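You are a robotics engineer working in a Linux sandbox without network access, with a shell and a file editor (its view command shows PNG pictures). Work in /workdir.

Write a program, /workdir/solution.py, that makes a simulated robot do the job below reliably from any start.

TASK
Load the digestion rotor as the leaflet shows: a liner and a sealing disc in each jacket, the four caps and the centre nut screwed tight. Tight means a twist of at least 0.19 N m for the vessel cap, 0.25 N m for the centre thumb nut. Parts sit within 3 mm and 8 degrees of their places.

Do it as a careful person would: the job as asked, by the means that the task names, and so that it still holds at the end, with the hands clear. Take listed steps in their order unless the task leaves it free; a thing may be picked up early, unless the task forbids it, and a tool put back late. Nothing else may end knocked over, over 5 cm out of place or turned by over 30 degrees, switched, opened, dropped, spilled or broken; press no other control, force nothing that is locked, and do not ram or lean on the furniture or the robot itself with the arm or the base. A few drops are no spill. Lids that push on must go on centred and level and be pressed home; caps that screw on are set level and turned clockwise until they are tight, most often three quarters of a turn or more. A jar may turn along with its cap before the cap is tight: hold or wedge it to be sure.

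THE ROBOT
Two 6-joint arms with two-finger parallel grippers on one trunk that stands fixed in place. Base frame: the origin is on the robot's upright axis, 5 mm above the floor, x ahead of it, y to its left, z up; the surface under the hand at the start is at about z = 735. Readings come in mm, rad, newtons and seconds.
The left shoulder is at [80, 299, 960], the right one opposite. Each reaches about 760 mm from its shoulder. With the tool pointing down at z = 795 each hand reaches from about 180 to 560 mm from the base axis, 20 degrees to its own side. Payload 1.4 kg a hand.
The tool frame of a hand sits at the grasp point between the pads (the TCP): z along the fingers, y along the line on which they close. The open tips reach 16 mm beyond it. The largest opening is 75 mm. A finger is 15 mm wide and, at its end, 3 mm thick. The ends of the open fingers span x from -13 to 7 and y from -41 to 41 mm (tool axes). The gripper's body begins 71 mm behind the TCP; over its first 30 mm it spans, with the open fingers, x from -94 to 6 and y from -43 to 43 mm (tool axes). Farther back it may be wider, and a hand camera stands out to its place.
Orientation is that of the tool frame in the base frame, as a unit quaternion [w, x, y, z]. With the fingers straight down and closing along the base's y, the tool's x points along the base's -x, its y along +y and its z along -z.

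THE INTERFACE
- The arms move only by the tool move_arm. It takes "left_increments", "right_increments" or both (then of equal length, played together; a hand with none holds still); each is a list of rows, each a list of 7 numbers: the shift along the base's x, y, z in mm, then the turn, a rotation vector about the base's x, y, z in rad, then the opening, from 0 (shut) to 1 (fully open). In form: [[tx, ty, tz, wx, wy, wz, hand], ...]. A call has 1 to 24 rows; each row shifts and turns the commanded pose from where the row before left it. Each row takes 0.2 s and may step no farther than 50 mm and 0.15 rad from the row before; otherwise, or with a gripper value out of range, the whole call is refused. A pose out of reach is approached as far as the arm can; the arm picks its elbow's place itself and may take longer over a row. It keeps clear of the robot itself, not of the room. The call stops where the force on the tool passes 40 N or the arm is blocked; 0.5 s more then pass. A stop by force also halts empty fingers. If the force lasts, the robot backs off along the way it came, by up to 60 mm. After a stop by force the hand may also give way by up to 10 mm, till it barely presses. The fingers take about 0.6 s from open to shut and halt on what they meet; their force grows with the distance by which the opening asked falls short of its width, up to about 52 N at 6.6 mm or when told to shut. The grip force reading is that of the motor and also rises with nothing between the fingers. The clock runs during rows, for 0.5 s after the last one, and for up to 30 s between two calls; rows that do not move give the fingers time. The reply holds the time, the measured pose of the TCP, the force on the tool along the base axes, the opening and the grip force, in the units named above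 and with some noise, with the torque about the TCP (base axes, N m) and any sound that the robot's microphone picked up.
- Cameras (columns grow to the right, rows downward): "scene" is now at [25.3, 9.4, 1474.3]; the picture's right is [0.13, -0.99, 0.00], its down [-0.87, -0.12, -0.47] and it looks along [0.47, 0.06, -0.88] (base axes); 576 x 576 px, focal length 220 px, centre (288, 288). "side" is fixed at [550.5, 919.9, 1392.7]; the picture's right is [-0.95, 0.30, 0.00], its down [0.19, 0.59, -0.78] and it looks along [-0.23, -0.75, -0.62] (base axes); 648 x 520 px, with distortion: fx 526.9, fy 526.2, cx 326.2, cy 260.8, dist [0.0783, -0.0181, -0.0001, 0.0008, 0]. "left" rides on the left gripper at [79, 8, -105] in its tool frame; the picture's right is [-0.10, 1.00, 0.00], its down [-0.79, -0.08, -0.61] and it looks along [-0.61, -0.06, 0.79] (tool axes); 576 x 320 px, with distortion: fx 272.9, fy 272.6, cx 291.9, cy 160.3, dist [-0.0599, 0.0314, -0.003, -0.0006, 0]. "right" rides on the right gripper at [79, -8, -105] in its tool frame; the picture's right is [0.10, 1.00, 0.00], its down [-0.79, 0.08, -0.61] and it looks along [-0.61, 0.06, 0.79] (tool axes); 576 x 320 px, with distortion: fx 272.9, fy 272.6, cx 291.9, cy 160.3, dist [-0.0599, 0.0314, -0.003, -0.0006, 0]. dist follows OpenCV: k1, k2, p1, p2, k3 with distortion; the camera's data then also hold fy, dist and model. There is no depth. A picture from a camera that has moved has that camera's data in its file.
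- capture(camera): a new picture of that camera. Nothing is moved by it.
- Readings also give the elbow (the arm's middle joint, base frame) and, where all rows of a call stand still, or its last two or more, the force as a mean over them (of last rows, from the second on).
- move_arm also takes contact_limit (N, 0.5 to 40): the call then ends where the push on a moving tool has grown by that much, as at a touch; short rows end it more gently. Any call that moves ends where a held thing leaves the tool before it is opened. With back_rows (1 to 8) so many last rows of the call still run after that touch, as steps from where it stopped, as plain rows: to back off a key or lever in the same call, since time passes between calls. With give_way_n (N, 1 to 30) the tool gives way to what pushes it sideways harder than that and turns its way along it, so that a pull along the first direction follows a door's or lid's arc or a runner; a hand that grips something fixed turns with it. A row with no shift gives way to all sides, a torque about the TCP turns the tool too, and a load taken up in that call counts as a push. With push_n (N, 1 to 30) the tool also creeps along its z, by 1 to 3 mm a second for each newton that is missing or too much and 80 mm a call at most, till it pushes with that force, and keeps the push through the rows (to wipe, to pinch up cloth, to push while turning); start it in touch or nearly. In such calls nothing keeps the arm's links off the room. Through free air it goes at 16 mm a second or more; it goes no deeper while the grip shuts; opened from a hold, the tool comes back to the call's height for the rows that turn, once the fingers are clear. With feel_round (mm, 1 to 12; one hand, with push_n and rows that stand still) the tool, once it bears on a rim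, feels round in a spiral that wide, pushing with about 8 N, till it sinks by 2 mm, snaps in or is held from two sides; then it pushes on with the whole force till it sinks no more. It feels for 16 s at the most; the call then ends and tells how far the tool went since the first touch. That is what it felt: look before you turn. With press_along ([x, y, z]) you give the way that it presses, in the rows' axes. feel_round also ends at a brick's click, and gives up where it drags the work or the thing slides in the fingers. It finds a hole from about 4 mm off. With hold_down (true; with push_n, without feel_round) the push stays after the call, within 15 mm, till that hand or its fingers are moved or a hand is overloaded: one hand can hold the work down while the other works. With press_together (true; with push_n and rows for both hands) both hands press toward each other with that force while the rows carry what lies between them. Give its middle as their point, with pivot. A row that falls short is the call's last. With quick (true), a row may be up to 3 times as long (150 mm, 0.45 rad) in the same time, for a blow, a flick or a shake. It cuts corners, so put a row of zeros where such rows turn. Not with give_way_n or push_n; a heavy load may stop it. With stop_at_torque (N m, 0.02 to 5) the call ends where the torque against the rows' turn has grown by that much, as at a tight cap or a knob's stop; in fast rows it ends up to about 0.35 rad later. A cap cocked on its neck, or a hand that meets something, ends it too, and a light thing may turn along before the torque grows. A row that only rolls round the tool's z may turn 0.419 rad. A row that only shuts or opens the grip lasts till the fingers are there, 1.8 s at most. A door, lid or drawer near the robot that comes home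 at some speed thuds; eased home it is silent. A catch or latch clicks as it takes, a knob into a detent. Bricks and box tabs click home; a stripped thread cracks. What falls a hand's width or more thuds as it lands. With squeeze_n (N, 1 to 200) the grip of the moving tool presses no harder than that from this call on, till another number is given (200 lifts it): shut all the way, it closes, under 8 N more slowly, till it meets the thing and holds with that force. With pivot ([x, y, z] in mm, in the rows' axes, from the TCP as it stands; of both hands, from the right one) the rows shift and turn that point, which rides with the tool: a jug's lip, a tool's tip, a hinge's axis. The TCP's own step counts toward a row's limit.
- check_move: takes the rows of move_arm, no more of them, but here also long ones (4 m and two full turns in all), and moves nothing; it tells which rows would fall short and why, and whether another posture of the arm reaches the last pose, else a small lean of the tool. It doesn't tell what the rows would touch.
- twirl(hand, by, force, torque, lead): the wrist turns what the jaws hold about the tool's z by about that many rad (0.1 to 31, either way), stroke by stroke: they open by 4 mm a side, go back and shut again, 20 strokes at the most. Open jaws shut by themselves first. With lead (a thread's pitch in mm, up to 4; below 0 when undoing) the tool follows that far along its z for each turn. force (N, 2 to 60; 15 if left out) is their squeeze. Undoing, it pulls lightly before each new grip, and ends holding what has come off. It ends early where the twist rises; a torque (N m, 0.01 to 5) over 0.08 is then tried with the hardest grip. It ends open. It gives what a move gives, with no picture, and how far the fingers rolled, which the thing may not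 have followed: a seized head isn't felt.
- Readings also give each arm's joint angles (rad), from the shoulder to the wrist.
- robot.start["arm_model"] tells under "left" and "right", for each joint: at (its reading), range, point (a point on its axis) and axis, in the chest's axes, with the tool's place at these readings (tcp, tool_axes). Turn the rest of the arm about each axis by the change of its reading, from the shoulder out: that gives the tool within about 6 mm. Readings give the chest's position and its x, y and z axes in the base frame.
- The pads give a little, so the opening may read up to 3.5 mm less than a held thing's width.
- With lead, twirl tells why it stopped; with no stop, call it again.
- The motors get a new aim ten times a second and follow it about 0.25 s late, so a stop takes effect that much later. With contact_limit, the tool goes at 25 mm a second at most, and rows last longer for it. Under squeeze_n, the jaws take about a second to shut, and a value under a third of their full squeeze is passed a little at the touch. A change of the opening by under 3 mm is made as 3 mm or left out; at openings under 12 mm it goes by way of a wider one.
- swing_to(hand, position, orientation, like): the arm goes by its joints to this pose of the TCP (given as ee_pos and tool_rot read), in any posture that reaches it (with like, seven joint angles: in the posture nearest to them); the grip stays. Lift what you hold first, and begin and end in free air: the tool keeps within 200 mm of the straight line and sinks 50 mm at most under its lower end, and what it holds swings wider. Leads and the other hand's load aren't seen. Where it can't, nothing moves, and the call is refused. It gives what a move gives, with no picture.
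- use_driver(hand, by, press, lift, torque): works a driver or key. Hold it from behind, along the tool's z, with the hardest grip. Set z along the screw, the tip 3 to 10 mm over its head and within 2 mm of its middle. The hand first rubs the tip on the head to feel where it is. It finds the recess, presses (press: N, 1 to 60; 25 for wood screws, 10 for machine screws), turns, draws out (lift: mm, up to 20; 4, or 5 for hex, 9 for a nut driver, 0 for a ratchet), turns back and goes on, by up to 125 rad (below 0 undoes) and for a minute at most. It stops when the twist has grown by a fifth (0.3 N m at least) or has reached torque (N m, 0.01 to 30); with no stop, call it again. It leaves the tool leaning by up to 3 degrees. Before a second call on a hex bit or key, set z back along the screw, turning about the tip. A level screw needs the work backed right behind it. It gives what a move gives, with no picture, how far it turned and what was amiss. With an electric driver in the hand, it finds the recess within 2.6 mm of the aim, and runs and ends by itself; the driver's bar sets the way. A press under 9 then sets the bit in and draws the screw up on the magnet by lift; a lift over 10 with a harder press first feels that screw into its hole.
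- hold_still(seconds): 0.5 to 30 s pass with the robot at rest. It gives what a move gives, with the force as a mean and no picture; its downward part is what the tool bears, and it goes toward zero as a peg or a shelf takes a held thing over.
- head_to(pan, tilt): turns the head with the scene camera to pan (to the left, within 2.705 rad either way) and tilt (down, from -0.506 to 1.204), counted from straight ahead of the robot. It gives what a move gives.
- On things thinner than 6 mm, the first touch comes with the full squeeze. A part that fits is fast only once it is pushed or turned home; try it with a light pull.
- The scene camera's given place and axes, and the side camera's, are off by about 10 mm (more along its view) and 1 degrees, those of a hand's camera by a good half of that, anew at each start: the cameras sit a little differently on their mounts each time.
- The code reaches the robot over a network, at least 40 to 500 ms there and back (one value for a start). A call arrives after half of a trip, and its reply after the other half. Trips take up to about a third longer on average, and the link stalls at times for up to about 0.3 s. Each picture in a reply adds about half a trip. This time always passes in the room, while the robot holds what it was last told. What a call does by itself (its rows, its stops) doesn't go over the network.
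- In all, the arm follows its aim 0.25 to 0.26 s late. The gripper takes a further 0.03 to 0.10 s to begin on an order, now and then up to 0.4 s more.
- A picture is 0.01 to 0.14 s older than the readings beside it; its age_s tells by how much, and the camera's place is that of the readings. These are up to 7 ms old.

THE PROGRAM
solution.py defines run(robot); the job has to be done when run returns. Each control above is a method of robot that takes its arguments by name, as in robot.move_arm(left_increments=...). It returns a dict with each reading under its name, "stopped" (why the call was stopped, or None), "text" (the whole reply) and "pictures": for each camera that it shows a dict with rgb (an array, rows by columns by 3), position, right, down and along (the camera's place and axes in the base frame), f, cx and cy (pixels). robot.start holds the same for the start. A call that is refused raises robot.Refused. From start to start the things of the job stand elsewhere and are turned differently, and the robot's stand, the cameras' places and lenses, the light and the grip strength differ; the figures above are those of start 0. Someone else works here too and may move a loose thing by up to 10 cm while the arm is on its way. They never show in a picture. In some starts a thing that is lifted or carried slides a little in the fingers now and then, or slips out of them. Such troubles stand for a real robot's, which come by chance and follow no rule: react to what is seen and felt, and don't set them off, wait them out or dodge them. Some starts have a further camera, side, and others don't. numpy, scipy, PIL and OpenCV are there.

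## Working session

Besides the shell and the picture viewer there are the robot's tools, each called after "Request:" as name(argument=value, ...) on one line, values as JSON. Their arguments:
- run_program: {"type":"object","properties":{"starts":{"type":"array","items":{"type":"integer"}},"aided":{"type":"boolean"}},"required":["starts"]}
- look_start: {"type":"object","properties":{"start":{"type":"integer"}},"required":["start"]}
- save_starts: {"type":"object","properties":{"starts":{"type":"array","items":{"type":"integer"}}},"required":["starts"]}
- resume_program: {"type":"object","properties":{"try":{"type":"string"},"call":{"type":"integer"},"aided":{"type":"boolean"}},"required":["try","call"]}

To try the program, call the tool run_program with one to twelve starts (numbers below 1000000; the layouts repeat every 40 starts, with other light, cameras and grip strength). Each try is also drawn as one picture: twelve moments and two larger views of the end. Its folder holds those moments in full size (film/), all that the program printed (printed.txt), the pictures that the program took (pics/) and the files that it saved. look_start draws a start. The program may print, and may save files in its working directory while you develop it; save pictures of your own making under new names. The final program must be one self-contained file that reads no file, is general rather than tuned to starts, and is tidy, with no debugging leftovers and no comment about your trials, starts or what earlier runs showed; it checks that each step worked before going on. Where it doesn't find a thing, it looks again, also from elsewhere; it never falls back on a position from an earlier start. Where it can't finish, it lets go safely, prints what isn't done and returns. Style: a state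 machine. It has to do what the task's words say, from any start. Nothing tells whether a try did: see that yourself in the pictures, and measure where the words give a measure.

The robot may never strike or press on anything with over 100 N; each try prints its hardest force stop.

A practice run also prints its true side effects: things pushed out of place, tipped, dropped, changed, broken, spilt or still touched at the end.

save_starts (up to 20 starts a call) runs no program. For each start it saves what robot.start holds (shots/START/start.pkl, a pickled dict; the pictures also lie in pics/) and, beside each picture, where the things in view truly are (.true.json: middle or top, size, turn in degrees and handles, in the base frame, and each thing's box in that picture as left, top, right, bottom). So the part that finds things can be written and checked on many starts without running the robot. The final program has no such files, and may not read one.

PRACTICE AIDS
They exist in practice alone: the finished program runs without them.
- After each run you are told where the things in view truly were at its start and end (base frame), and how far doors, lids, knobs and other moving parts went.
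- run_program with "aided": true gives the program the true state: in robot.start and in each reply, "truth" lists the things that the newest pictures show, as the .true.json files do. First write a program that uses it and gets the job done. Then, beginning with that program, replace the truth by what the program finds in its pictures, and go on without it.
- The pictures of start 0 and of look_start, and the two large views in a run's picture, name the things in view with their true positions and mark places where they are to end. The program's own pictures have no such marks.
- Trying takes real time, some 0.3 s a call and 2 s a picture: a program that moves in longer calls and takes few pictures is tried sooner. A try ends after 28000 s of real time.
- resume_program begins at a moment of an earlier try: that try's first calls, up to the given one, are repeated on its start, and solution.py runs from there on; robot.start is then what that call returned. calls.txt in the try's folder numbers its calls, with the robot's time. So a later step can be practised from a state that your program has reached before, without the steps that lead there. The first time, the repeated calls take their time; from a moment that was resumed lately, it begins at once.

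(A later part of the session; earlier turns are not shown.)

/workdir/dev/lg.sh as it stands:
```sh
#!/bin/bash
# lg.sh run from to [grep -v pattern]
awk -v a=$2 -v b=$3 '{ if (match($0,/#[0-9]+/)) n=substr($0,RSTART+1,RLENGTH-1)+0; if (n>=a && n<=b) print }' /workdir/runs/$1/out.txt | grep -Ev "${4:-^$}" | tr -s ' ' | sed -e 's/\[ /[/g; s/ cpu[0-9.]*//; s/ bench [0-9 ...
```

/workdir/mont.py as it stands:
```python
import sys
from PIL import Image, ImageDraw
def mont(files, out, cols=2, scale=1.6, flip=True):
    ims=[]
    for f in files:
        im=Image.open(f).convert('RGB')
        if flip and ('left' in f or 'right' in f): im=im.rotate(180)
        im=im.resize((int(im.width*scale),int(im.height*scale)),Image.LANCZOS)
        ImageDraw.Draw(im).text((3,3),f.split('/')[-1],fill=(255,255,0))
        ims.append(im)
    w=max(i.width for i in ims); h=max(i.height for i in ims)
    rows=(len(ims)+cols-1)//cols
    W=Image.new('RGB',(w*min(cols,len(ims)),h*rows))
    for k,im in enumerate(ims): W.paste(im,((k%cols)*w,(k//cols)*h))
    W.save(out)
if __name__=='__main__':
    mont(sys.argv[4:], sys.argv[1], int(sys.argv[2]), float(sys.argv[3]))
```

View /workdir/v/a.png

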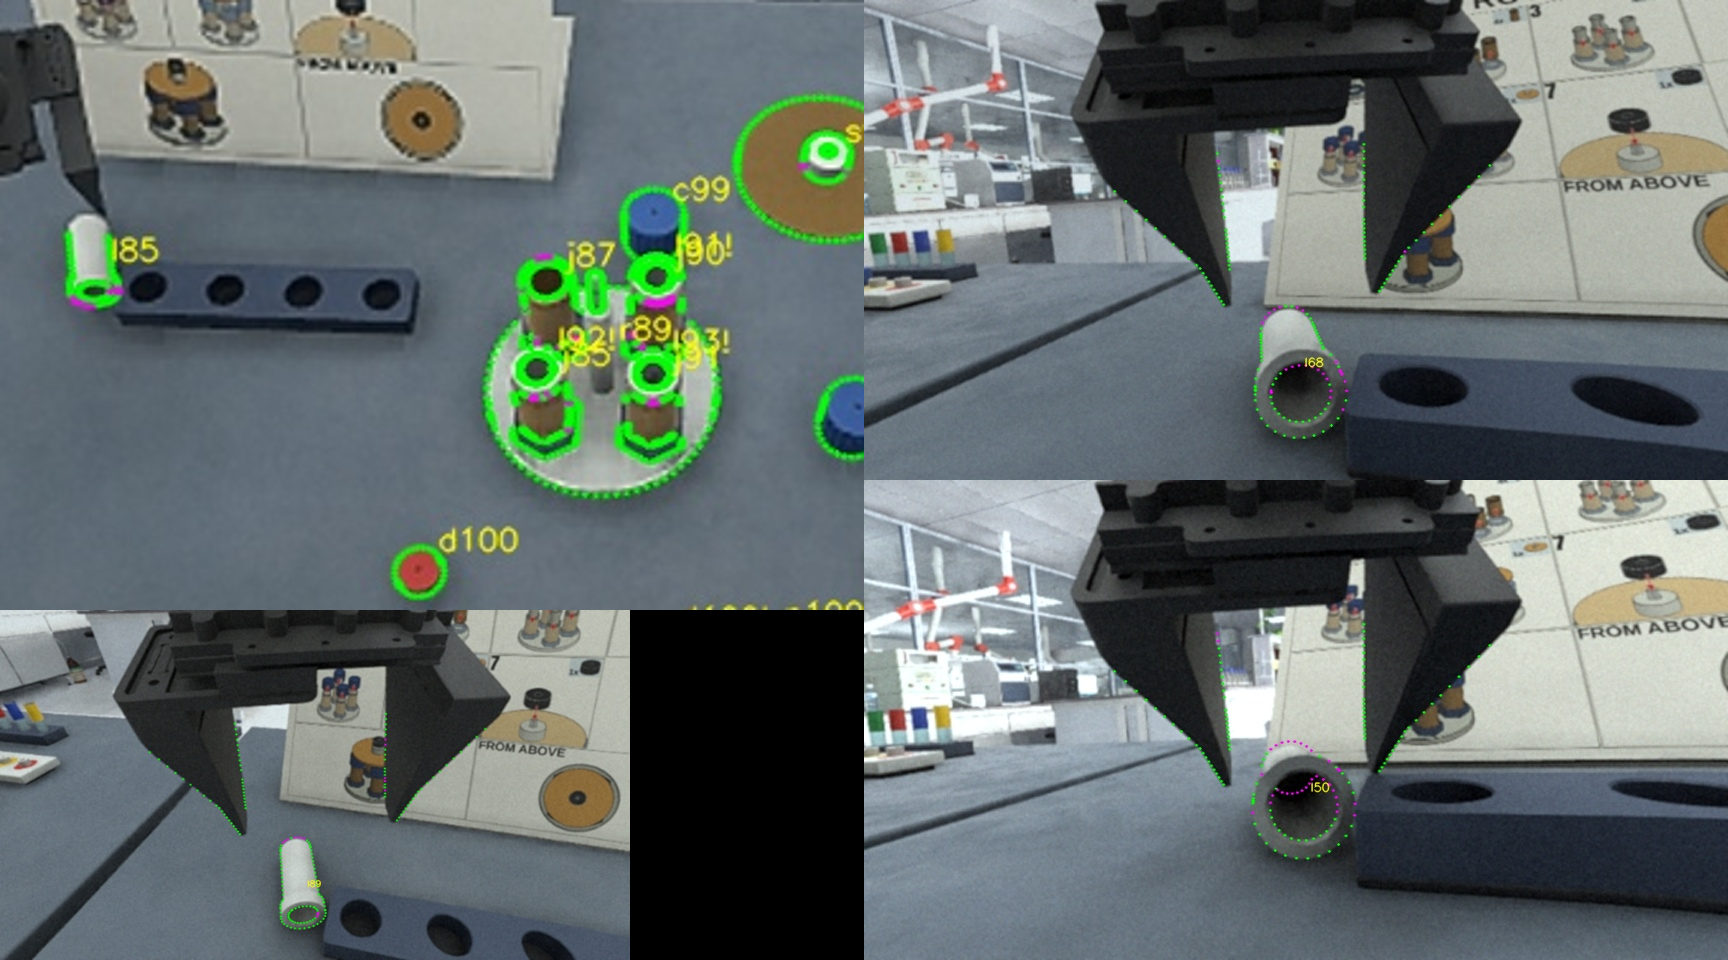

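```bash
cd /workdir; W=170 dev/lg.sh 030_start89 389 428 "move\|look scene" ; echo ...; W=170 dev/lg.sh 030_start89 975 992 "move\|truth"; echo ...;  W=170 dev/lg.sh 030_start89 1019 1040 "move\|truth"
```

```text
 #389 move r n3 t660 p [229.1 -513.4 1055.2] e [-0.6 0.2 -3.5] [4 1 13 -7 -10 -3] F [0 3 -2] Tz 0.0 gap 74.9
 #390 look scene rotor [416.9 11.9] -1.655 r89 s98 j85 j90 j92 j88 c99 c100 c99 c99 d100 d99 d100
 found liner[514. 413. 16.] s0.87 lean90 missing []
 #391 move l n13 t665 p [489.3 399.7 864.8] e [-4.8 -0.8 -8.9] [1 17 7 5 -2 0] F [-6 -1 -1] Tz -0.09 gap 74.9
 #392 look left rotor [416.9 12. ] -1.655 l55
 truth [546.0, 428.0, 755.0] [-4.4 4.2 -0.1] yaw 102.0 27.6 tilt 88
 found liner[633. 129. 16.] s0.68 lean90 missing []
 #393 move l n9 t669 p [510.8 348.1 905.3] e [-3.3 0.5 -8.9] [6 8 20 -11 -13 -6] F [-10 0 -3] Tz -0.06 gap 74.9
 #394 look left rotor [416.8 12. ] -1.655
 found liner[669. 452. 16.] s0.81 lean90 missing []
 #395 move l n14 t674 p [226.4 514.7 1052.7] e [-3.2 0.9 -5.9] [4 0 23 -11 12 2] F [4 3 3] Tz 0.08 gap 74.9
 #396 look scene rotor [416.9 12. ] -1.655 r89 s99 j85 j90 j90 j86 c100 c100 c99 c99 d100 d99 d100 !l[669. 452.]
 found missing []
== #396 t674 w751 choose
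 #397 look scene rotor [416.9 12. ] -1.655 r90 s99 j86 j90 j91 j88 c100 c100 c99 c99 d100 d99 d100 !l[669. 452.]
== #397 t674 w758 drag liner 13 [669.3 451.9 755.1] left cost 38.0 tilt 0.85 yaw 0.71 [659.2 510.2 772.4]
 #398 move l n19 t684 p [696.9 473.8 810.2] e [0. 6.2 0.9] [10 8 -19 10 -4 -10] F [7 2 0] Tz 0.02 gap 3.6
 #399 look left rotor [416.9 12. ] -1.655 !l[669. 452.]
 #400 move l n4 t686 p [695.5 473.8 792.7] e [-1.5 7.5 -0. ] [9 1 -2 0 9 -4] F [-7 -1 2] Tz -0.03 gap 3.4
 #401 move l n1 t687 p [695.9 473.2 793.1] e [-1. 7.1 0.3] [8 1 -1 -4 9 -4] F [-11 -1 2] Tz -0.02 gap 3.4
 #402 move l n1 t688 p [696.1 472.7 793.5] e [-1. 6.6 0.4] [8 0 0 -3 9 -2] F [3 2 -1] Tz -0.03 gap 3.4
 #403 move l n1 t689 p [696. 472.5 793. ] e [-1. 6.4 0.2] [8 1 -1 -3 5 -2] F [-5 0 0] Tz 0.01 gap 3.4
 #404 move l n5 t690 p [697. 472.1 778.2] e [0.1 6.1 3.4] [9 -5 5 -11 -3 -1] F [2 0 2] Tz 0.08 gap 3.4
 #405 move l n4 t692 p [685.7 473.8 770.6] e [-2.3 -3.3 -5. ] [-3 1 14 -5 -3 4] F [10 2 -3] Tz 0.08 gap 3.6
 #406 look left rotor [416.9 12. ] -1.655 !l[665. 456.]
 #407 move l n5 t694 p [682.5 471.4 806.2] e [-3.1 -2.3 -6.4] [-1 6 2 11 -1 2] F [0 0 -2] Tz 0.01 gap 3.6
 #408 look left rotor [416.9 12. ] -1.655 !l[665. 456.]
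== #408 t694 w773 choose
 #409 look scene rotor [416.9 12. ] -1.655 r89 s99 j85 j90 j90 j86 c100 c100 c99 c99 d100 d99 d100
== #409 t694 w778 approach liner 13 [665.1 456.1 755.1] left cost 25.8 tilt 0.88 yaw 0.46 [370. 180. 739.1]
 #410 move l n6 t701 p [717.6 490. 806.2] e [0.3 3.1 5.1] [4 7 -32 23 4 13] F [-4 1 2] Tz -0.03 gap 53.0
 #411 look left rotor [416.9 12. ] -1.655 !l[665. 456.] GONE l
 found missing ['liner']
== #411 t701 w785 choose
 #412 look scene rotor [416.8 12. ] -1.655 r89 s99 j87 j91 j90 j85 c99 c100 c99 c99 d100 d99 d100
== #412 t701 w787 search liner 13 [665.1 456.1 16.1] left cost 25.8 tilt 0.88 yaw 0.46 [370. 180. 739.1]
 #413 move l n21 t708 p [226.4 510.1 1056.3] e [-3.2 -3.6 -2.5] [1 -8 16 6 0 2] F [1 0 0] Tz 0.04 gap 53.3
 #414 look scene rotor [416.9 12. ] -1.655 r89 s99 j84 j91 j91 j88 c100 c100 c99 c99 d100 d99 d100
 found liner[677. 263. 16.] s0.71 lean90 missing []
 #415 move l n15 t714 p [519.3 289.4 925.5] e [-1.9 -1.4 -5.1] [0 12 -3 9 -10 -2] F [-4 0 0] Tz -0.04 gap 74.9
 #416 look left rotor [416.9 12. ] -1.655 !l[677. 263.]
 found missing ['liner']
 #417 move l n5 t718 p [536.7 226.9 927.6] e [-2.9 -3.6 -4.4] [-3 5 5 4 -14 1] F [-8 2 -3] Tz -0.07 gap 74.9
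 #418 look left rotor [416.9 12. ] -1.655
 found liner[583. 433. 16.] s0.70 lean90 missing []
 #419 move l n18 t723 p [228.1 511. 1057.1] e [-1.4 -2.7 -1.6] [-7 -6 11 2 11 9] F [4 3 3] Tz 0.01 gap 74.9
 #420 look scene rotor [416.8 12. ] -1.655 r89 s99 j86 j91 j91 j86 c100 c100 c99 c99 d100 d99 d100 l79
 truth [546.0, 428.0, 755.0] [-6.4 3.7 -0.1] yaw 102.0 22.4 tilt 88
 found missing []
 #421 move l n13 t727 p [497.1 397.9 872.8] e [-0.9 -3.1 -0.9] [-5 1 2 4 -4 2] F [-3 0 0] Tz -0.06 gap 74.9
 #422 look left rotor [416.8 12. ] -1.655 l81
 truth [546.0, 428.0, 755.0] [-7.3 3.6 -0.2] yaw 102.0 22.7 tilt 88
== #422 t727 w811 choose
 #423 look scene rotor [416.8 12. ] -1.655 r90 s98 j85 j90 j91 j89 c100 c100 c99 c99 d100 d99 d100 l74
 truth [546.0, 428.0, 755.0] [-8.4 3. -0.2] yaw 102.0 22.5 tilt 88
== #423 t727 w816 approach liner 13 [588.5 436.7 755.1] left cost 9.1 tilt 0.79 yaw 0.33 [310. 255. 739.1]
 #424 move l n6 t734 p [513.6 411.9 796.9] e [-1.7 -2.1 -3.1] [-1 5 1 5 -9 -3] F [6 1 -2] Tz -0.09 gap 53.0
 #425 look left rotor [416.8 12. ] -1.655 l71
 truth [546.0, 428.0, 755.0] [-10.8 1.2 -0.3] yaw 102.0 22.7 tilt 88
== #425 t734 w820 grasp liner 13 [590.9 438.5 755.1] left cost 9.1 tilt 0.79 yaw 0.33 [310. 255. 739.1]
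 #426 move l n6 t736 p [527.5 417.9 771.7] e [10.5 0.9 13.8] [-2 -21 5 -41 -3 -1] F [-3 -1 6] Tz -0.06 gap 53.0
 #427 look left rotor [416.8 12. ] -1.655 l55
 truth [546.0, 428.0, 755.0] [-10.2 1.5 -0.4] yaw 102.0 23.0 tilt 88
 #428 move l n6 t739 p [524.3 416.2 809.6] e [-3.7 -1.7 -4.8] [-2 6 -5 25 0 1] F [-1 -1 -4] Tz 0.0 gap 53.0
== #428 t739 w824 choose
...
 #975 move r n4 t1681 p [411.6 28.6 929.3] e [1.9 2.4 3. ] [1 -7 5 -18 -2 0] F [3 2 -3] Tz -0.01 gap 47.1
== #975 t1681 w2238 check shield 0 [415.9 11.1 864.9] right cost 0.1 tilt 0.50 yaw 0.00 
 #976 look right rotor [416. 11.6] -1.663 s91
 truth [416.0, 16.0, 877.0] [0.9 4.4 -0.3] yaw 91.0 -22.3 tilt 0
 SEATED shield True 0.0 -0.3 0.6 lean 0.0 sup 0.92
== #976 t1681 w2239 choose
 #977 look scene rotor [416.1 11.6] -1.662 r95
 truth [416.0, 16.0, 877.0] [-0.1 4.4 0.1] yaw 91.0 -22.3 tilt 0
== #977 t1681 w2241 approach centre nut 17 [187.1 -92.1 739.8] right cost 4.1 tilt -0.20 yaw 0.00 
 #978 move r n15 t1686 p [186.3 -79.1 813.2] e [0.7 1.1 4.9] [7 -20 -3 13 -11 -10] F [0 0 3] Tz -0.02 gap 56.2
 #979 look right rotor [416.1 11.6] -1.662 !n[187. -92.]
 found missing ['centre nut']
== #979 t1686 w2245 choose
 #980 look scene rotor [415.8 11.6] -1.658 r89 s94 j72
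== #980 t1686 w2247 search centre nut 17 [187.1 -92.1 -0.1] right cost 4.1 tilt -0.20 yaw 0.00 
 #981 move r n21 t1694 p [233.3 -511.6 1061.4] e [3.7 2.1 2.7] [10 -5 -5 -1 7 -9] F [1 0 -3] Tz 0.0 gap 56.2
 #982 look scene rotor [415.7 11.7] -1.659 r90 s95 j73 j84
 found centre nut[835. -558. -0.] s0.85 lean0 missing []
 #983 move r n21 t1699 p [652.9 -479.6 930.2] e [4.9 0.3 7.2] [1 -3 -10 -13 8 -2] F [-10 4 -1] Tz -0.02 gap 74.9
 #984 look right rotor [415.7 11.7] -1.659 !n[835. -558.]
 found missing ['centre nut']
 #985 move r n2 t1702 p [646.5 -478.2 918.6] e [-1.4 1.7 -4.4] [0 -1 16 -6 7 -2] F [2 -1 2] Tz 0.0 gap 74.9
 #986 look right rotor [415.7 11.7] -1.659
 found missing ['centre nut']
 #987 move r n24 t1708 p [225.1 -504.6 1081.4] e [-4.5 9.1 22.7] [12 -88 -3 2 -7 -3] F [-2 1 -2] Tz 0.04 gap 74.9
 #988 move r n2 t1709 p [229.4 -512.1 1058.5] e [-0.2 1.6 -0.2] [8 -1 2 4 -7 -2] F [0 2 -1] Tz -0.02 gap 74.9
 #989 look scene rotor [415.7 11.7] -1.660 r91 s95 j74 j83
 found centre nut[829. -552. -0.] s0.79 lean0 missing []
 #990 move r n21 t1715 p [645.2 -475.5 931. ] e [4. -0.8 8. ] [0 -7 -4 -15 4 -2] F [-4 0 1] Tz -0.04 gap 74.9
 #991 look right rotor [415.7 11.7] -1.660 !n[829. -552.] GONE n
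 found missing ['centre nut']
 #992 move r n2 t1717 p [640.1 -475.3 922.7] e [-1.3 -0.5 -0.2] [-2 -3 5 1 3 0] F [-5 3 0] Tz -0.03 gap 74.9
...
 #1019 move l n22 t1782 p [232.4 512.1 1059.9] e [2.9 -1.6 1.2] [-11 -1 -3 -1 1 5] F [4 4 5] Tz -0.11 gap 74.9
 #1020 move r n17 t1786 p [590.2 -343.1 897.1] e [0.6 -0.6 -0.5] [-3 -3 8 -9 6 0] F [-11 0 -2] Tz 0.03 gap 74.9
 #1021 look right rotor [415.2 11.2] -1.661
 found missing ['centre nut']
 #1022 move r n13 t1790 p [264.8 -364.7 870.7] e [-0. -1. -2.3] [-5 0 6 -12 2 4] F [5 0 -2] Tz -0.08 gap 74.9
 #1023 look right rotor [415.2 11.2] -1.661
 found centre nut[188. -89. 0.] s0.85 lean0 missing []
== #1023 t1790 w2323 choose
 #1024 look scene rotor [415.4 11.6] -1.661 r88 s89 j76 j81
== #1024 t1790 w2329 approach centre nut 17 [188.4 -89.5 739.9] left cost 6.3 tilt -0.20 yaw 0.00 
 #1025 move r n16 t1800 p [227.8 -512.4 1058.3] e [-1.9 1.3 -0.4] [-1 3 -3 12 0 7] F [0 1 -1] Tz 0.04 gap 74.9
 #1026 move l n24 t1805 p [292.8 -49.7 967.9] e [96. 36.7 158.9] [227 -421 23 31 24 -134] F [-3 4 -1] Tz -0.02 gap 56.9
 #1027 move l n9 t1808 p [198.2 -89.1 810.2] e [1.4 -2.8 1.1] [-3 4 -16 5 8 0] F [-5 7 1] Tz 0.06 gap 56.9
 #1028 look left rotor [415.3 11.8] -1.661 r95 !n[188. -89.]
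 found missing ['centre nut']
== #1028 t1808 w2341 choose
 #1029 look scene rotor [415.4 11.6] -1.662 r92 s88
== #1029 t1808 w2342 search centre nut 17 [188.4 -89.5 0. ] left cost 6.3 tilt -0.20 yaw 0.00 
 #1030 move l n24 t1816 p [383.9 355.5 1030.7] e [154.4 -158.3 -28. ] [-655 203 -85 -83 -55 365] F [7 2 5] Tz -0.07 gap 56.9
 #1031 move l n11 t1819 p [230.2 515.5 1059.2] e [0.6 1.8 0.4] [4 1 -2 -5 -4 -2] F [4 2 2] Tz 0.05 gap 56.9
 #1032 look scene rotor [415.5 11.7] -1.661 r88 s89 j76 j81
 found centre nut[809. -567. -0.] s0.86 lean0 missing []
 #1033 move r n24 t1825 p [680. -503.5 957. ] e [7. -1.1 62.4] [2 -81 -31 3 -3 -10] F [-8 2 -1] Tz -0.03 gap 74.9
 #1034 move r n3 t1826 p [677.3 -502.1 896.7] e [4.3 0.4 2.1] [3 14 -28 0 -3 -10] F [-14 5 -2] Tz -0.06 gap 74.9
 #1035 look right rotor [415.5 11.7] -1.661 !n[809. -567.] GONE n
 found missing ['centre nut']
 #1036 move r n5 t1828 p [607.4 -568.1 920.9] e [-0.7 1.9 -2.8] [3 1 6 2 -5 -2] F [9 -5 1] Tz -0.07 gap 74.9
 #1037 look right rotor [415.5 11.7] -1.661
 found missing ['centre nut']
 #1038 move r n23 t1835 p [228. -514.6 1057.2] e [-1.6 -0.9 -1.4] [-4 -2 8 -5 -5 0] F [-1 2 1] Tz -0.06 gap 74.9
 #1039 look scene rotor [415.5 11.7] -1.661 r88 s89 j76 j82
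 found centre nut[842. 210. 19.] s0.75 lean90 missing []
 found missing ['centre nut']
Traceback (most recent call last):
 File "solution.py", line 2328, in run
 try: job.run()
 ~~~~~~~^^
 File "solution.py", line 1646, in run
 state = state()
 File "solution.py", line 2322, in g
 return f(self)
 File "solution.py", line 1915, in search
 self.find_in(view)
 ~~~~~~~~~~~~^^^^^^
 File "solution.py", line 1691, in find_in
 world.find_missing(view)
 ~~~~~~~~~~~~~~~~~~^^^^^^
 File "solution.py", line 2235, in find_missing
 cv2.imwrite('v%04d.jpg' % spy.n, overlay(_G, W, v, 1.5)[..., ::-1])
 ~~~~~~~^^^^^^^^^^^^^^^
 File "solution.py", line 2184, in overlay
 im=cv2.resize(np.clip(view.rgb,0,255).astype(np.uint8),None,fx=sc,fy=sc,interpolation=cv2.INTER_CUBIC)
 ^^^^^^^^
AttributeError: 'NoneType' object has no attribute 'rgb'
bias
[array([1. , 0.2, 0.4, 0. , -0. , 0. ]), array([-0.5, 0.5, 1. , -0. , 0. , -0. ])]
errors
[[-8. 2.7 0.4 -31. -21. -29.7]
 [0. 0.5 0.2 1.6 3. 0. ]
 [-1.7 -0.8 -0.1 -0.4 -0.5 -1. ]
 [-0.1 -0.1 -0.2 -0.7 -0. -0.4]]
[[-5.3 -7.2 -1.7 58.6 -48.9 -6.3]
 [0. 0.4 0.5 1.7 4. 0. ]
 [-2.3 -1. -0.2 -0.4 -1. -0.7]
 [0. 0. 0. 0. -0. -0. ]]
```

```bash
cd /workdir; r=runs/030_start89; python mont.py v/a.png 2 0.9 $r/v0979.jpg $r/v1028.jpg $r/v1023.jpg $r/v0392.jpg $r/v0394.jpg $r/v0984.jpg
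```

```text
(no output)
```

View /workdir/v/a.png

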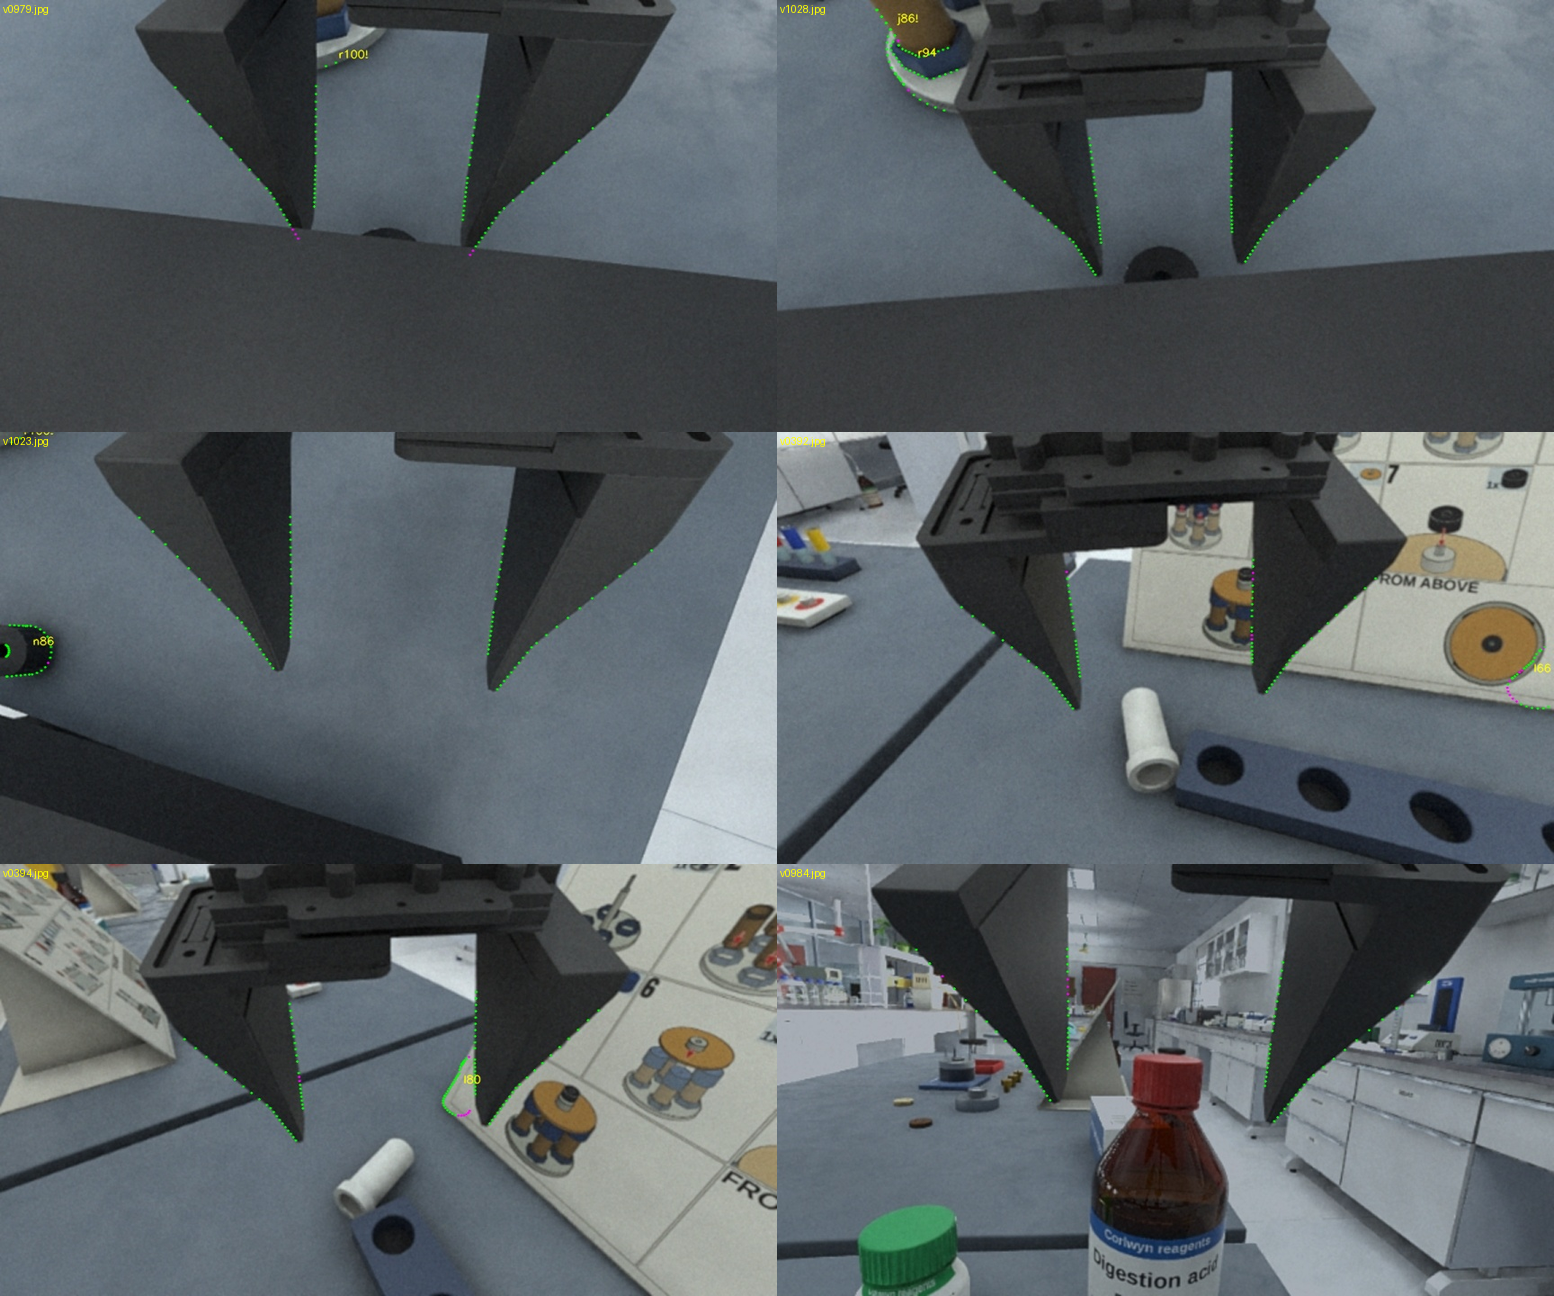

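```bash
cd /workdir; W=165 dev/lg.sh 030_start126 254 296 "look scene\|truth\|choose"; echo ...; W=165 dev/lg.sh 030_start126 317 385 "look scene\|move\|choose\|grasp\|held"
```

```text
 #254 move l n4 t381 p [483.1 -10.4 877.6] e [0.7 -1. -0.7] [-1 -2 9 -15 0 1] F [1 0 -2] Tz -0.03 gap 43.4
== #254 t381 w410 check liner 13 [492.9 -17.9 770.4] left cost 2.0 tilt 0.50 yaw -1.05 
 #255 look left rotor [446.5 -49.9] -1.713 r94 j98 j79 j100 j96 c100 c100 c100 l98 n97
 truth [481.0, -13.0, 808.0] [-10.6 4.4 1.4] yaw 160.0 29.4 tilt 0
 SEATED liner True 0.1 -0.1 -0.3 lean 0.4 sup 0.99
== #255 t381 w412 choose
 #256 look scene rotor [447. -49.3] -1.715 r80 s98 j86 j81 j85 j84 c100 c100 c100 c100 d99 d99 d100 d100 n100
 truth [481.0, -13.0, 808.0] [-10.4 3. 0.8] yaw 160.0 29.6 tilt 0
== #256 t381 w417 approach liner 16 [631.7 206.7 737.2] left cost 4.2 tilt 0.50 yaw -0.13 [250. -120. 737.1]
 #257 move l n12 t389 p [620.8 205.6 872. ] e [3.2 -2.4 18. ] [-3 -24 -17 12 1 5] F [7 -1 2] Tz -0.05 gap 53.5
 #258 look left rotor [447. -49.3] -1.715 l93
 truth [617.0, 210.0, 774.0] [-13.7 2.2 0.9] yaw 118.0 -2.9 tilt 0
== #258 t389 w421 grasp liner 16 [630.8 207.8 737.1] left cost 4.2 tilt 0.50 yaw -0.13 [250. -120. 737.1]
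 #259 move l n6 t391 p [616.1 208.5 811.7] e [-0.6 -2.9 0.4] [-5 0 -2 3 -1 1] F [-2 -1 3] Tz 0.03 gap 53.5
 #260 look left rotor [447. -49.3] -1.715 l90
 truth [617.0, 210.0, 774.0] [-14.3 2.3 0.9] yaw 118.0 -3.0 tilt 0
 #261 move l n1 t392 p [617.5 209.4 812.2] e [-0.3 -2. 0.2] [-2 -2 4 -3 -3 3] F [-6 0 0] Tz 0.02 gap 53.5
 #262 move l n1 t393 p [617.5 209.9 812.3] e [-0.1 -1.7 0.3] [-2 -2 4 -4 -2 1] F [-3 0 1] Tz 0.03 gap 53.5
 #263 move l n2 t394 p [618.1 208.7 812.4] e [0.5 -2.9 0.5] [-4 -3 7 -10 -2 1] F [0 0 0] Tz 0.03 gap 32.8
 #264 move l n5 t396 p [617.9 208.1 849.2] e [-0.5 -0.7 -3.8] [-1 11 -7 4 0 0] F [0 0 -5] Tz 0.03 gap 32.8
== #264 t396 w427 set_down liner 16 [630. 205.3 773.3] left cost 4.2 tilt 0.50 yaw -0.13 [250. -120. 737.1]
 #265 move l n24 t402 p [250.8 -117.2 991.7] e [5.7 -5.5 146.2] [6 -65 -498 566 1 -4] F [-2 6 -1] Tz -0.08 gap 32.8
 #266 move l n6 t404 p [246.4 -112.2 845.4] e [1.3 -0.5 -0.1] [1 5 -8 5 3 -2] F [1 0 2] Tz -0.01 gap 32.8
 #267 look left rotor [446.9 -49.5] -1.716 r91 j94 c100 l96 n97
 held [1. -0.2 -0.3] lean 2.0 sup 0.97
 truth [245.0, -117.0, 805.0] [-8.5 2.8 1.6] yaw 50.0 -2.9 tilt 2
 #268 move l n7 t406 p [246.2 -109.9 814.5] e [0.5 1.9 0.5] [0 -4 4 4 6 -4] F [0 -1 2] Tz 0.01 gap 32.8
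 #269 move l n2 t407 p [246.4 -110.4 814.9] e [0.7 1.4 0.9] [0 -5 4 1 7 -4] F [0 -1 -1] Tz 0.0 gap 52.7
 #270 move l n5 t409 p [246.8 -110.3 857. ] e [0. -0.3 -0. ] [-1 -3 6 -8 0 -1] F [0 1 -4] Tz -0.03 gap 52.7
 #271 look left rotor [447.1 -49.4] -1.718 r90 j90 c100 c100 l99 n98
 truth [243.0, -117.0, 774.0] [-8.1 -0. 1. ] yaw 50.0 4.2 tilt 0
== #271 t409 w439 choose
 #272 look scene rotor [447. -49.4] -1.717 r100 s99 j100 c98 c100 c100 c100
 truth [243.0, -117.0, 774.0] [-8.1 0. 1. ] yaw 50.0 4.1 tilt 0
== #272 t409 w442 approach liner 16 [251. -117. 737.] right cost 1.2 tilt 0.30 yaw 0.79 
 #273 move l n24 t416 p [330.1 450.8 1037.1] e [100.6 -62.9 -21.6] [-381 100 -2 -114 -22 -17] F [1 0 -2] Tz -0.05 gap 52.7
 #274 move l n7 t418 p [230.1 511.9 1057.4] e [0.6 -1.8 -1.3] [-5 -3 8 -2 0 9] F [2 0 1] Tz 0.02 gap 52.7
 #275 move r n17 t422 p [239.7 -111.4 860.2] e [0.5 1.2 0.4] [-2 1 -2 -2 5 -4] F [1 0 2] Tz 0.02 gap 52.6
 #276 look right rotor [446.8 -49.3] -1.717 r91 j92 d79 l92 n95
 truth [243.0, -117.0, 774.0] [-7.6 -0.6 1. ] yaw 50.0 3.8 tilt 0
== #276 t422 w450 grasp liner 16 [250.6 -116.4 737. ] right cost 1.2 tilt 0.30 yaw 0.79 
 #277 move r n6 t425 p [237.4 -110.5 819.8] e [-0.5 0.2 2.1] [2 -6 -4 11 0 -2] F [0 -1 3] Tz -0.01 gap 52.6
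 #278 look right rotor [446.6 -49.4] -1.713 r94 d100 l90 n88
 truth [243.0, -117.0, 774.0] [-7.9 -0.8 1.6] yaw 50.0 3.6 tilt 0
 #279 move r n1 t426 p [238.4 -111.2 817.8] e [-0.2 -0.4 0.6] [-2 -2 -1 5 2 0] F [1 2 2] Tz -0.04 gap 52.6
 #280 move r n2 t428 p [238.2 -111. 817.6] e [-0.3 -0.2 0.4] [-1 -3 1 2 2 0] F [1 2 0] Tz -0.03 gap 32.8
 #281 move r n6 t430 p [239.1 -111.4 857.6] e [0.6 0.1 -0.2] [-2 -1 3 -6 1 -1] F [0 -1 0] Tz 0.01 gap 0.0
 | stopped in row 6 (right hand): the held thing left the tool; the commanded pose is now the measured one
A move did not go through: stopped in row 6 (right hand): the held thing left the tool; the commanded pose is now the measured one
== #281 t430 w456 recover liner 16 [251.3 -116. 776.2] right cost 1.2 tilt 0.30 yaw 0.79 
 #282 move r n2 t431 p [238.9 -111.7 857.7] e [-0.2 -0.3 0.1] [0 0 0 2 0 2] F [-1 0 -1] Tz -0.01 gap 43.4
 #283 move r n5 t433 p [239.6 -113.5 898.2] e [0.8 -0.9 0.5] [-4 -2 0 1 0 1] F [-2 0 -4] Tz -0.03 gap 43.4
== #283 t433 w458 choose
 #284 look scene rotor [447.9 -49.2] -1.711 r71 s100 j88 j93 j70 c100 d98 d100 d100 !j[39. 39.]
== #284 t433 w460 search liner 16 [251.3 -116. 776.2] right cost 1.2 tilt 0.30 yaw 0.79 
 #285 move r n17 t438 p [229.7 -513.1 1058.9] e [0.1 0.7 0.2] [4 4 -5 7 -4 2] F [-1 4 -4] Tz -0.03 gap 43.4
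 #286 look scene rotor [447.8 -49.1] -1.714 r84 s99 j88 j94 j92 j85 c99 c100 c100 c100 d99 d100 d100 d100 n100
 found liner[241. -110. 16.] s1.00 lean90 missing []
 #287 move r n24 t444 p [214.1 -189.2 936.8] e [1.7 -2.5 2.6] [-16 5 -14 12 -3 -18] F [3 0 1] Tz -0.08 gap 75.1
 #288 move r n1 t445 p [210.4 -187.2 934.7] e [-1.9 -0.5 0.5] [1 -4 1 6 1 -6] F [3 0 2] Tz -0.03 gap 75.1
 #289 look right rotor [447.5 -48.8] -1.715 r92 j97 j88 d87 l93
 truth [205.0, -90.0, 753.0] [-8.1 -1.1 0.3] yaw 55.0 -28.1 tilt 87
== #289 t445 w469 choose
 #290 look scene rotor [447.6 -48.9] -1.716 r83 j87 j93 j91 j84 c100 d99 d99 d100 d100 l99
 truth [205.0, -90.0, 753.0] [-7.9 -1.2 0.3] yaw 55.0 -28.0 tilt 87
== #290 t445 w475 approach liner 16 [241.5 -110.7 752.7] right cost 14.1 tilt -0.39 yaw -0.65 [445. -225. 736.7]
 #291 move r n24 t455 p [182.5 -69.5 957.7] e [0.7 -1.6 149.3] [-4 -325 -314 638 -4 6] F [0 -1 0] Tz 0.04 gap 52.9
 #292 move r n6 t457 p [190.8 -62.1 876.6] e [9.1 5.8 68.2] [-2 -159 -148 305 -4 1] F [0 0 3] Tz -0.01 gap 52.9
 | right hand out of reach, approached as far as the arm can: row 3 (row 3: the arm would meet the robot's body; short by 10.0 mm and 0.0 rad)
A move did not go through: a row fell short
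== #292 t457 w481 recover liner 16 [241.5 -110.7 752.7] right cost 14.1 tilt -0.39 yaw -0.65 [445. -225. 736.7]
 #293 move r n2 t458 p [189.9 -62.1 876.8] e [-0.9 -0.1 0.2] [2 0 -1 4 0 0] F [-1 0 2] Tz -0.02 gap 52.9
 #294 move r n6 t460 p [186.8 -64.1 913.8] e [-3. -1.2 -3.2] [4 6 9 -2 0 0] F [1 0 -3] Tz 0.02 gap 52.9
== #294 t460 w483 choose
 #295 look scene rotor [447.7 -49. ] -1.719 r89 j91 j97 c99 c100 d99 d100 d100
 truth [205.0, -90.0, 753.0] [-7.9 -1.2 0.3] yaw 55.0 -28.0 tilt 87
== #295 t460 w492 approach liner 16 [241.5 -110.7 752.7] left cost 15.6 tilt -0.29 yaw -0.65 [430. 225. 736.7]
 #296 move r n19 t468 p [227.9 -512.3 1056.6] e [-1.7 1.4 -2.1] [-1 -1 9 2 -2 -7] F [-1 3 -5] Tz -0.05 gap 52.9
...
 #317 move r n2 t534 p [194.1 -74.4 821.7] e [-0.1 -0.2 0. ] [0 0 0 2 0 0] F [0 0 2] Tz 0.03 gap 52.9
 #318 move r n6 t536 p [191.6 -76.4 858.5] e [-2.4 -1.1 -3.4] [4 5 10 -8 0 -2] F [4 1 -3] Tz 0.01 gap 52.9
== #318 t536 w563 choose
 #319 look scene rotor [447.9 -48.9] -1.717 r90 s91 j91 j95 c97 c100 d100 d100 d100
 truth [205.0, -90.0, 753.0] [-7.9 -1.2 0.3] yaw 55.0 -28.0 tilt 87
== #319 t536 w578 drag liner 16 [241.5 -110.7 752.7] right cost 25.1 tilt -0.05 yaw 0.76 [255.4 -131.3 770. ]
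 #320 move r n14 t550 p [192.5 -78.6 814.8] e [-4.7 -0.3 1.2] [3 -1 0 15 6 -46] F [-2 -3 1] Tz -0.05 gap 3.4
 #321 look right rotor [447.8 -48.8] -1.712 r88 l67
 truth [205.0, -90.0, 753.0] [-8.2 -1.7 0.5] yaw 55.0 -28.5 tilt 87
 #322 move r n4 t552 p [194.6 -77.2 798.7] e [-2.9 -0.2 1.7] [1 -4 0 12 5 -30] F [0 0 2] Tz 0.01 gap 3.4
 #323 move r n1 t552 p [195.8 -77. 797.5] e [-1.8 0. 0.6] [2 0 -1 7 0 -24] F [0 -1 1] Tz -0.04 gap 3.4
 #324 move r n5 t554 p [196.3 -77.4 785.6] e [-1.1 -0.6 6.7] [-1 -25 2 20 2 -12] F [-1 -3 9] Tz -0.04 gap 3.4
 #325 move r n3 t555 p [205.4 -82.8 785. ] e [-0.8 2.5 6.4] [0 -21 -3 16 9 -11] F [-1 2 3] Tz -0.06 gap 3.6
 #326 look right rotor [447.8 -49.4] -1.710 r93 l84
 truth [211.0, -93.0, 753.0] [-8.6 -1.2 0.6] yaw 55.0 -27.6 tilt 88
 #327 move r n4 t557 p [210.4 -88.4 784.8] e [-4.9 6. 6.8] [6 -19 -6 19 32 -20] F [1 3 3] Tz -0.09 gap 3.4
 #328 look right rotor [448. -49.9] -1.709 r92 l82
 truth [215.0, -97.0, 753.0] [-8.9 -0. 0.7] yaw 55.0 -27.1 tilt 88
 #329 move r n4 t559 p [218.5 -96. 784.1] e [-5.9 6.8 6.4] [9 -15 -8 22 33 -29] F [-2 1 8] Tz -0.08 gap 3.2
 #330 look right rotor [447.6 -50.1] -1.708 r97 l78
 truth [223.0, -105.0, 753.0] [-8.4 -0.4 0.9] yaw 54.0 -27.5 tilt 88
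 #331 move r n4 t560 p [227.5 -104.5 783.9] e [-5.7 7.3 6.5] [8 -16 -9 22 35 -31] F [-2 4 8] Tz -0.05 gap 3.2
 #332 look right rotor [447.4 -50. ] -1.708 r98 l78 n65
 truth [231.0, -113.0, 753.0] [-8.7 -0.5 1.1] yaw 54.0 -27.2 tilt 88
 #333 move r n4 t562 p [235.2 -115.3 783.7] e [-7.1 5.2 6.4] [5 -16 -6 29 38 -20] F [-3 2 7] Tz -0.07 gap 3.2
 #334 look right rotor [447.3 -50. ] -1.707 r98 l79 n83
 truth [240.0, -123.0, 753.0] [-7.7 -0.4 1.3] yaw 55.0 -26.8 tilt 87
 #335 move r n6 t564 p [234.5 -115.7 825.6] e [-0.8 0.1 -0.5] [-1 1 2 -2 5 -4] F [0 0 -4] Tz 0.04 gap 3.4
 #336 look right rotor [447.2 -49.9] -1.711 r97 l84 n90
 truth [240.0, -123.0, 753.0] [-7.6 -0.6 1.2] yaw 55.0 -26.7 tilt 87
== #336 t564 w604 choose
 #337 look scene rotor [447.6 -49.4] -1.711 r58 j59 j81 c96 c100 d99 d100 d100 l93 !s[539. -366.]
 truth [240.0, -123.0, 753.0] [-7.6 -0.2 1.2] yaw 55.0 -27.0 tilt 87
== #337 t564 w609 approach liner 16 [276. -144.9 751.8] right cost 9.4 tilt -0.49 yaw -0.66 [445. -225. 736.5]
 #338 move r n16 t573 p [219.6 -104.9 804.2] e [0.1 -1.2 -0.8] [-2 5 -4 7 -6 -1] F [-1 0 1] Tz 0.09 gap 52.9
 #339 look right rotor [446.6 -49.3] -1.709 r90 d86 d97 l87
 truth [240.0, -123.0, 753.0] [-7.2 0.1 1.4] yaw 55.0 -27.2 tilt 87
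== #339 t573 w614 grasp liner 16 [275.8 -144.9 751.6] right cost 9.4 tilt -0.49 yaw -0.66 [445. -225. 736.5]
 #340 move r n6 t575 p [217.9 -105. 763.2] e [-0.7 -1.3 0.5] [0 -4 1 8 -7 -6] F [-1 0 4] Tz 0.02 gap 52.9
 #341 look right rotor [446.7 -49.3] -1.709 d50 d79 l83
 truth [240.0, -123.0, 753.0] [-7. 0.3 1.4] yaw 55.0 -27.6 tilt 87
 #342 move r n2 t577 p [217.3 -103.9 763.4] e [-1.3 -0.2 0.7] [4 -6 3 6 -7 -15] F [2 0 0] Tz 0.04 gap 32.6
 #343 move r n5 t578 p [217.9 -103.7 802.1] e [0.1 0.4 -1.8] [1 6 1 -8 0 -3] F [1 0 -6] Tz 0.01 gap 32.6
== #343 t578 w620 set_down liner 16 [275.6 -145.2 789.7] right cost 9.4 tilt -0.49 yaw -0.66 [445. -225. 736.5]
 #344 move r n9 t581 p [417.4 -200.9 791.3] e [0.1 0.4 -3. ] [0 4 6 -11 1 -10] F [3 0 -1] Tz -0.03 gap 32.6
 #345 look right rotor [446.7 -49.7] -1.711 r91 j78 c98 l65 n81
 held [-1. 0.1 0.2] lean 86.5 sup 0.66
 truth [436.0, -218.0, 783.0] [-7.1 2.5 4.6] yaw 48.0 -11.8 tilt 87
 #346 move r n7 t583 p [412.7 -202.9 762.5] e [-4.5 0.4 -1.4] [0 4 9 6 1 -6] F [-3 0 1] Tz -0.06 gap 32.6
 #347 move r n2 t584 p [412.9 -202.4 762.9] e [-4.3 0.9 -1. ] [1 3 8 7 3 -10] F [-3 1 0] Tz 0.02 gap 53.5
 #348 move r n6 t586 p [413.6 -202.3 804.2] e [1. 0.2 -1.1] [0 9 -11 6 0 -2] F [4 -1 -5] Tz 0.0 gap 53.5
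 #349 look right rotor [446.4 -49.1] -1.710 r87 j78 c100 l87 n83
 truth [429.0, -222.0, 753.0] [-7.2 2.8 3.7] yaw 48.0 -24.9 tilt 87
== #349 t586 w630 choose
 #350 look scene rotor [446.9 -48.8] -1.713 r84 s99 j88 j93 j93 j85 c99 c99 c100 d100 d99 d100 d100 l70 n100
 truth [429.0, -222.0, 753.0] [-7.5 2.8 3.6] yaw 48.0 -24.9 tilt 87
== #350 t586 w640 approach liner 16 [463.1 -248.9 746.8] left cost 0.4 tilt 0.69 yaw -0.74 [430. 225. 736.3]
 #351 move r n17 t595 p [231.2 -513.4 1057.7] e [1.5 0.3 -0.9] [0 8 -5 4 7 -7] F [2 0 1] Tz -0.06 gap 53.5
 #352 move l n24 t601 p [527.6 136.3 1136.2] e [121.6 332.4 331.4] [629 -823 197 288 -52 -83] F [-8 4 -7] Tz -0.1 gap 52.7
 #353 move l n22 t606 p [403.1 -198.5 819.3] e [-2.8 -2.3 14.6] [-13 -54 66 -51 26 1] F [-4 8 1] Tz -0.04 gap 52.7
 #354 look left rotor [446.9 -48.6] -1.713 s71 j83 c99 c99 l92 n100
 truth [429.0, -222.0, 753.0] [-8.7 4.1 3.4] yaw 48.0 -24.9 tilt 87
== #354 t606 w653 grasp liner 16 [464.2 -250.3 746.9] left cost 0.4 tilt 0.69 yaw -0.74 [430. 225. 736.3]
 #355 move l n6 t608 p [409.1 -192.6 765.3] e [1. 3.3 3.6] [4 -21 29 -12 1 3] F [0 0 3] Tz 0.06 gap 52.7
 #356 look left rotor [446.9 -48.7] -1.713 s59 c94 c95 n90 !l[464. -250.] GONE l
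 #357 move l n1 t610 p [406.8 -193.5 761.6] e [-0.6 3.1 -0.7] [3 -12 27 -14 -2 3] F [-7 12 3] Tz -0.03 gap 52.7
 #358 move l n1 t610 p [407.8 -196.2 763.4] e [0.5 0.3 1.1] [2 -7 12 -10 -4 1] F [-4 7 1] Tz 0.0 gap 52.7
 #359 move l n2 t612 p [409.7 -197. 764.5] e [2.3 -0.4 2.2] [4 -7 11 -17 -4 -1] F [-2 3 1] Tz 0.0 gap 32.9
 #360 move l n6 t614 p [410.7 -195.4 799.6] e [0.6 1.4 -5.3] [2 14 -10 6 -2 -2] F [0 0 -3] Tz 0.03 gap 32.9
== #360 t614 w659 set_down liner 16 [465.9 -247.8 780.9] left cost 0.4 tilt 0.69 yaw -0.74 [430. 225. 736.3]
 #361 move l n24 t619 p [469.7 165.4 946.8] e [46.7 -69. 105.5] [-262 -335 -105 -177 206 -162] F [7 0 0] Tz -0.04 gap 32.9
 #362 move l n11 t622 p [420.3 232.7 843. ] e [-2.8 -1.6 1.7] [-6 -12 11 3 10 12] F [-8 -2 2] Tz 0.04 gap 32.9
 #363 look left rotor [446.9 -48.7] -1.713 d100 d98 l77
 held [2.7 -0.2 0.2] lean 1.1 sup 0.77
 truth [417.0, 226.0, 808.0] [-9.7 1.8 4. ] yaw 165.0 -29.6 tilt 3
 #364 move l n7 t624 p [422.3 232.8 810.2] e [-0.8 -1.7 0.9] [-6 -5 3 0 4 4] F [0 0 1] Tz 0.0 gap 32.9
 #365 move l n2 t626 p [422.6 232.7 810.4] e [-0.5 -1.8 1.1] [-6 -7 3 0 5 10] F [1 0 -1] Tz 0.01 gap 52.9
 #366 move l n5 t627 p [423.6 232.9 854.1] e [1. -0. 1.4] [0 -5 0 -2 -1 2] F [0 1 -2] Tz 0.0 gap 52.9
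 #367 look left rotor [446.7 -48.8] -1.712 d100 d100 l82
 truth [422.0, 228.0, 774.0] [-10.7 1. 1.8] yaw 165.0 -26.7 tilt 0
== #367 t627 w673 choose
 #368 look scene rotor [446.9 -48.8] -1.714 r84 s96 j88 j94 j94 j85 c98 c100 c100 c100 d100 d99 d100 d97 l99 n100
 truth [422.0, 228.0, 774.0] [-11.1 0.7 1.7] yaw 165.0 -26.8 tilt 0
== #368 t627 w679 approach liner 16 [433.1 227.3 736.3] left cost 9.2 tilt 0.40 yaw 0.00 [250. -120. 736.3]
 #369 move l n20 t636 p [420.1 228. 853.3] e [0.7 -1.9 0.1] [-2 6 -10 8 -6 1] F [0 0 2] Tz 0.01 gap 52.9
 #370 look left rotor [446.5 -48.6] -1.712 r89 j94 l100
 truth [422.0, 228.0, 774.0] [-12.7 0.3 1.8] yaw 165.0 -26.7 tilt 0
== #370 t636 w684 grasp liner 16 [434.8 227.7 736.2] left cost 9.2 tilt 0.40 yaw 0.00 [250. -120. 736.3]
 #371 move l n6 t638 p [420.9 228. 813.4] e [-0.3 -0.9 1.2] [0 -6 3 -1 -6 2] F [0 -1 3] Tz 0.04 gap 52.9
 #372 look left rotor [446.1 -48.9] -1.713 r92 c95 l96
 truth [422.0, 228.0, 774.0] [-13.1 1.2 1.9] yaw 165.0 -26.4 tilt 0
 #373 move l n2 t640 p [420.9 228.5 813.3] e [-0.4 -0.5 1.1] [1 -6 4 -2 -6 2] F [2 -1 0] Tz -0.02 gap 31.9
 #374 move l n6 t642 p [420.3 229.2 852.2] e [-0.6 0.4 -1. ] [1 0 4 -4 0 -1] F [0 0 -3] Tz 0.01 gap 31.9
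== #374 t642 w689 set_down liner 16 [434.5 227.9 775.1] left cost 9.2 tilt 0.40 yaw 0.00 [250. -120. 736.3]
 #375 move l n21 t647 p [245.3 -109.1 847.8] e [-0.7 1.7 -0. ] [-1 -7 11 -5 3 1] F [1 -1 3] Tz 0.07 gap 31.9
 #376 look left rotor [446.2 -48.9] -1.714 r94 j96 c100 l97 n98
 held [-0.2 -0.2 2. ] lean 1.1 sup 0.97
 truth [243.0, -116.0, 805.0] [-8.4 2.2 2.8] yaw 90.0 -26.2 tilt 1
 #377 move l n7 t649 p [246.7 -109.3 816.9] e [0.7 0.7 0.7] [-1 0 -4 8 7 -2] F [0 -1 2] Tz 0.0 gap 31.9
 #378 move l n2 t650 p [246.9 -109.4 817.2] e [0.9 0.6 1. ] [0 -1 -4 8 7 -2] F [0 0 0] Tz 0.02 gap 52.9
 #379 move l n5 t652 p [247.8 -109.7 859.2] e [0.5 -0.7 -0.2] [0 1 0 -3 0 1] F [0 0 -2] Tz 0.02 gap 52.9
 #380 look left rotor [446.4 -49.1] -1.714 r92 j93 c100 c100 l98 n97
 truth [243.0, -116.0, 774.0] [-7.9 0.7 2. ] yaw 90.0 27.1 tilt 0
== #380 t652 w701 choose
 #381 look scene rotor [446.5 -49.1] -1.715 r99 s98 j99 c99 c100 c100 c100
 truth [243.0, -116.0, 774.0] [-7.9 0.7 2. ] yaw 90.0 27.2 tilt 0
== #381 t652 w706 approach liner 16 [250.9 -116.7 736. ] right cost 6.2 tilt 0.30 yaw 0.79 
 #382 move l n24 t662 p [384.4 335.6 1112.1] e [154.8 -178.1 53.4] [-785 -85 -24 -265 -25 -51] F [6 -2 6] Tz 0.07 gap 52.9
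 #383 move l n13 t665 p [228.8 512.2 1058.5] e [-0.7 -1.5 -0.2] [1 -6 6 0 -4 3] F [1 1 3] Tz -0.02 gap 52.9
 #384 move r n18 t669 p [236.5 -112.3 858.7] e [-2.8 -0.2 -0.6] [1 -2 5 2 7 -10] F [-2 -2 1] Tz -0.06 gap 53.5
 #385 look right rotor [446.4 -49.2] -1.714 r91 j86 d77 l95 n94
 truth [243.0, -116.0, 774.0] [-7.8 0.1 2. ] yaw 90.0 27.4 tilt 0
== #385 t669 w717 grasp liner 16 [250.8 -116.1 736. ] right cost 6.2 tilt 0.30 yaw 0.79 
```

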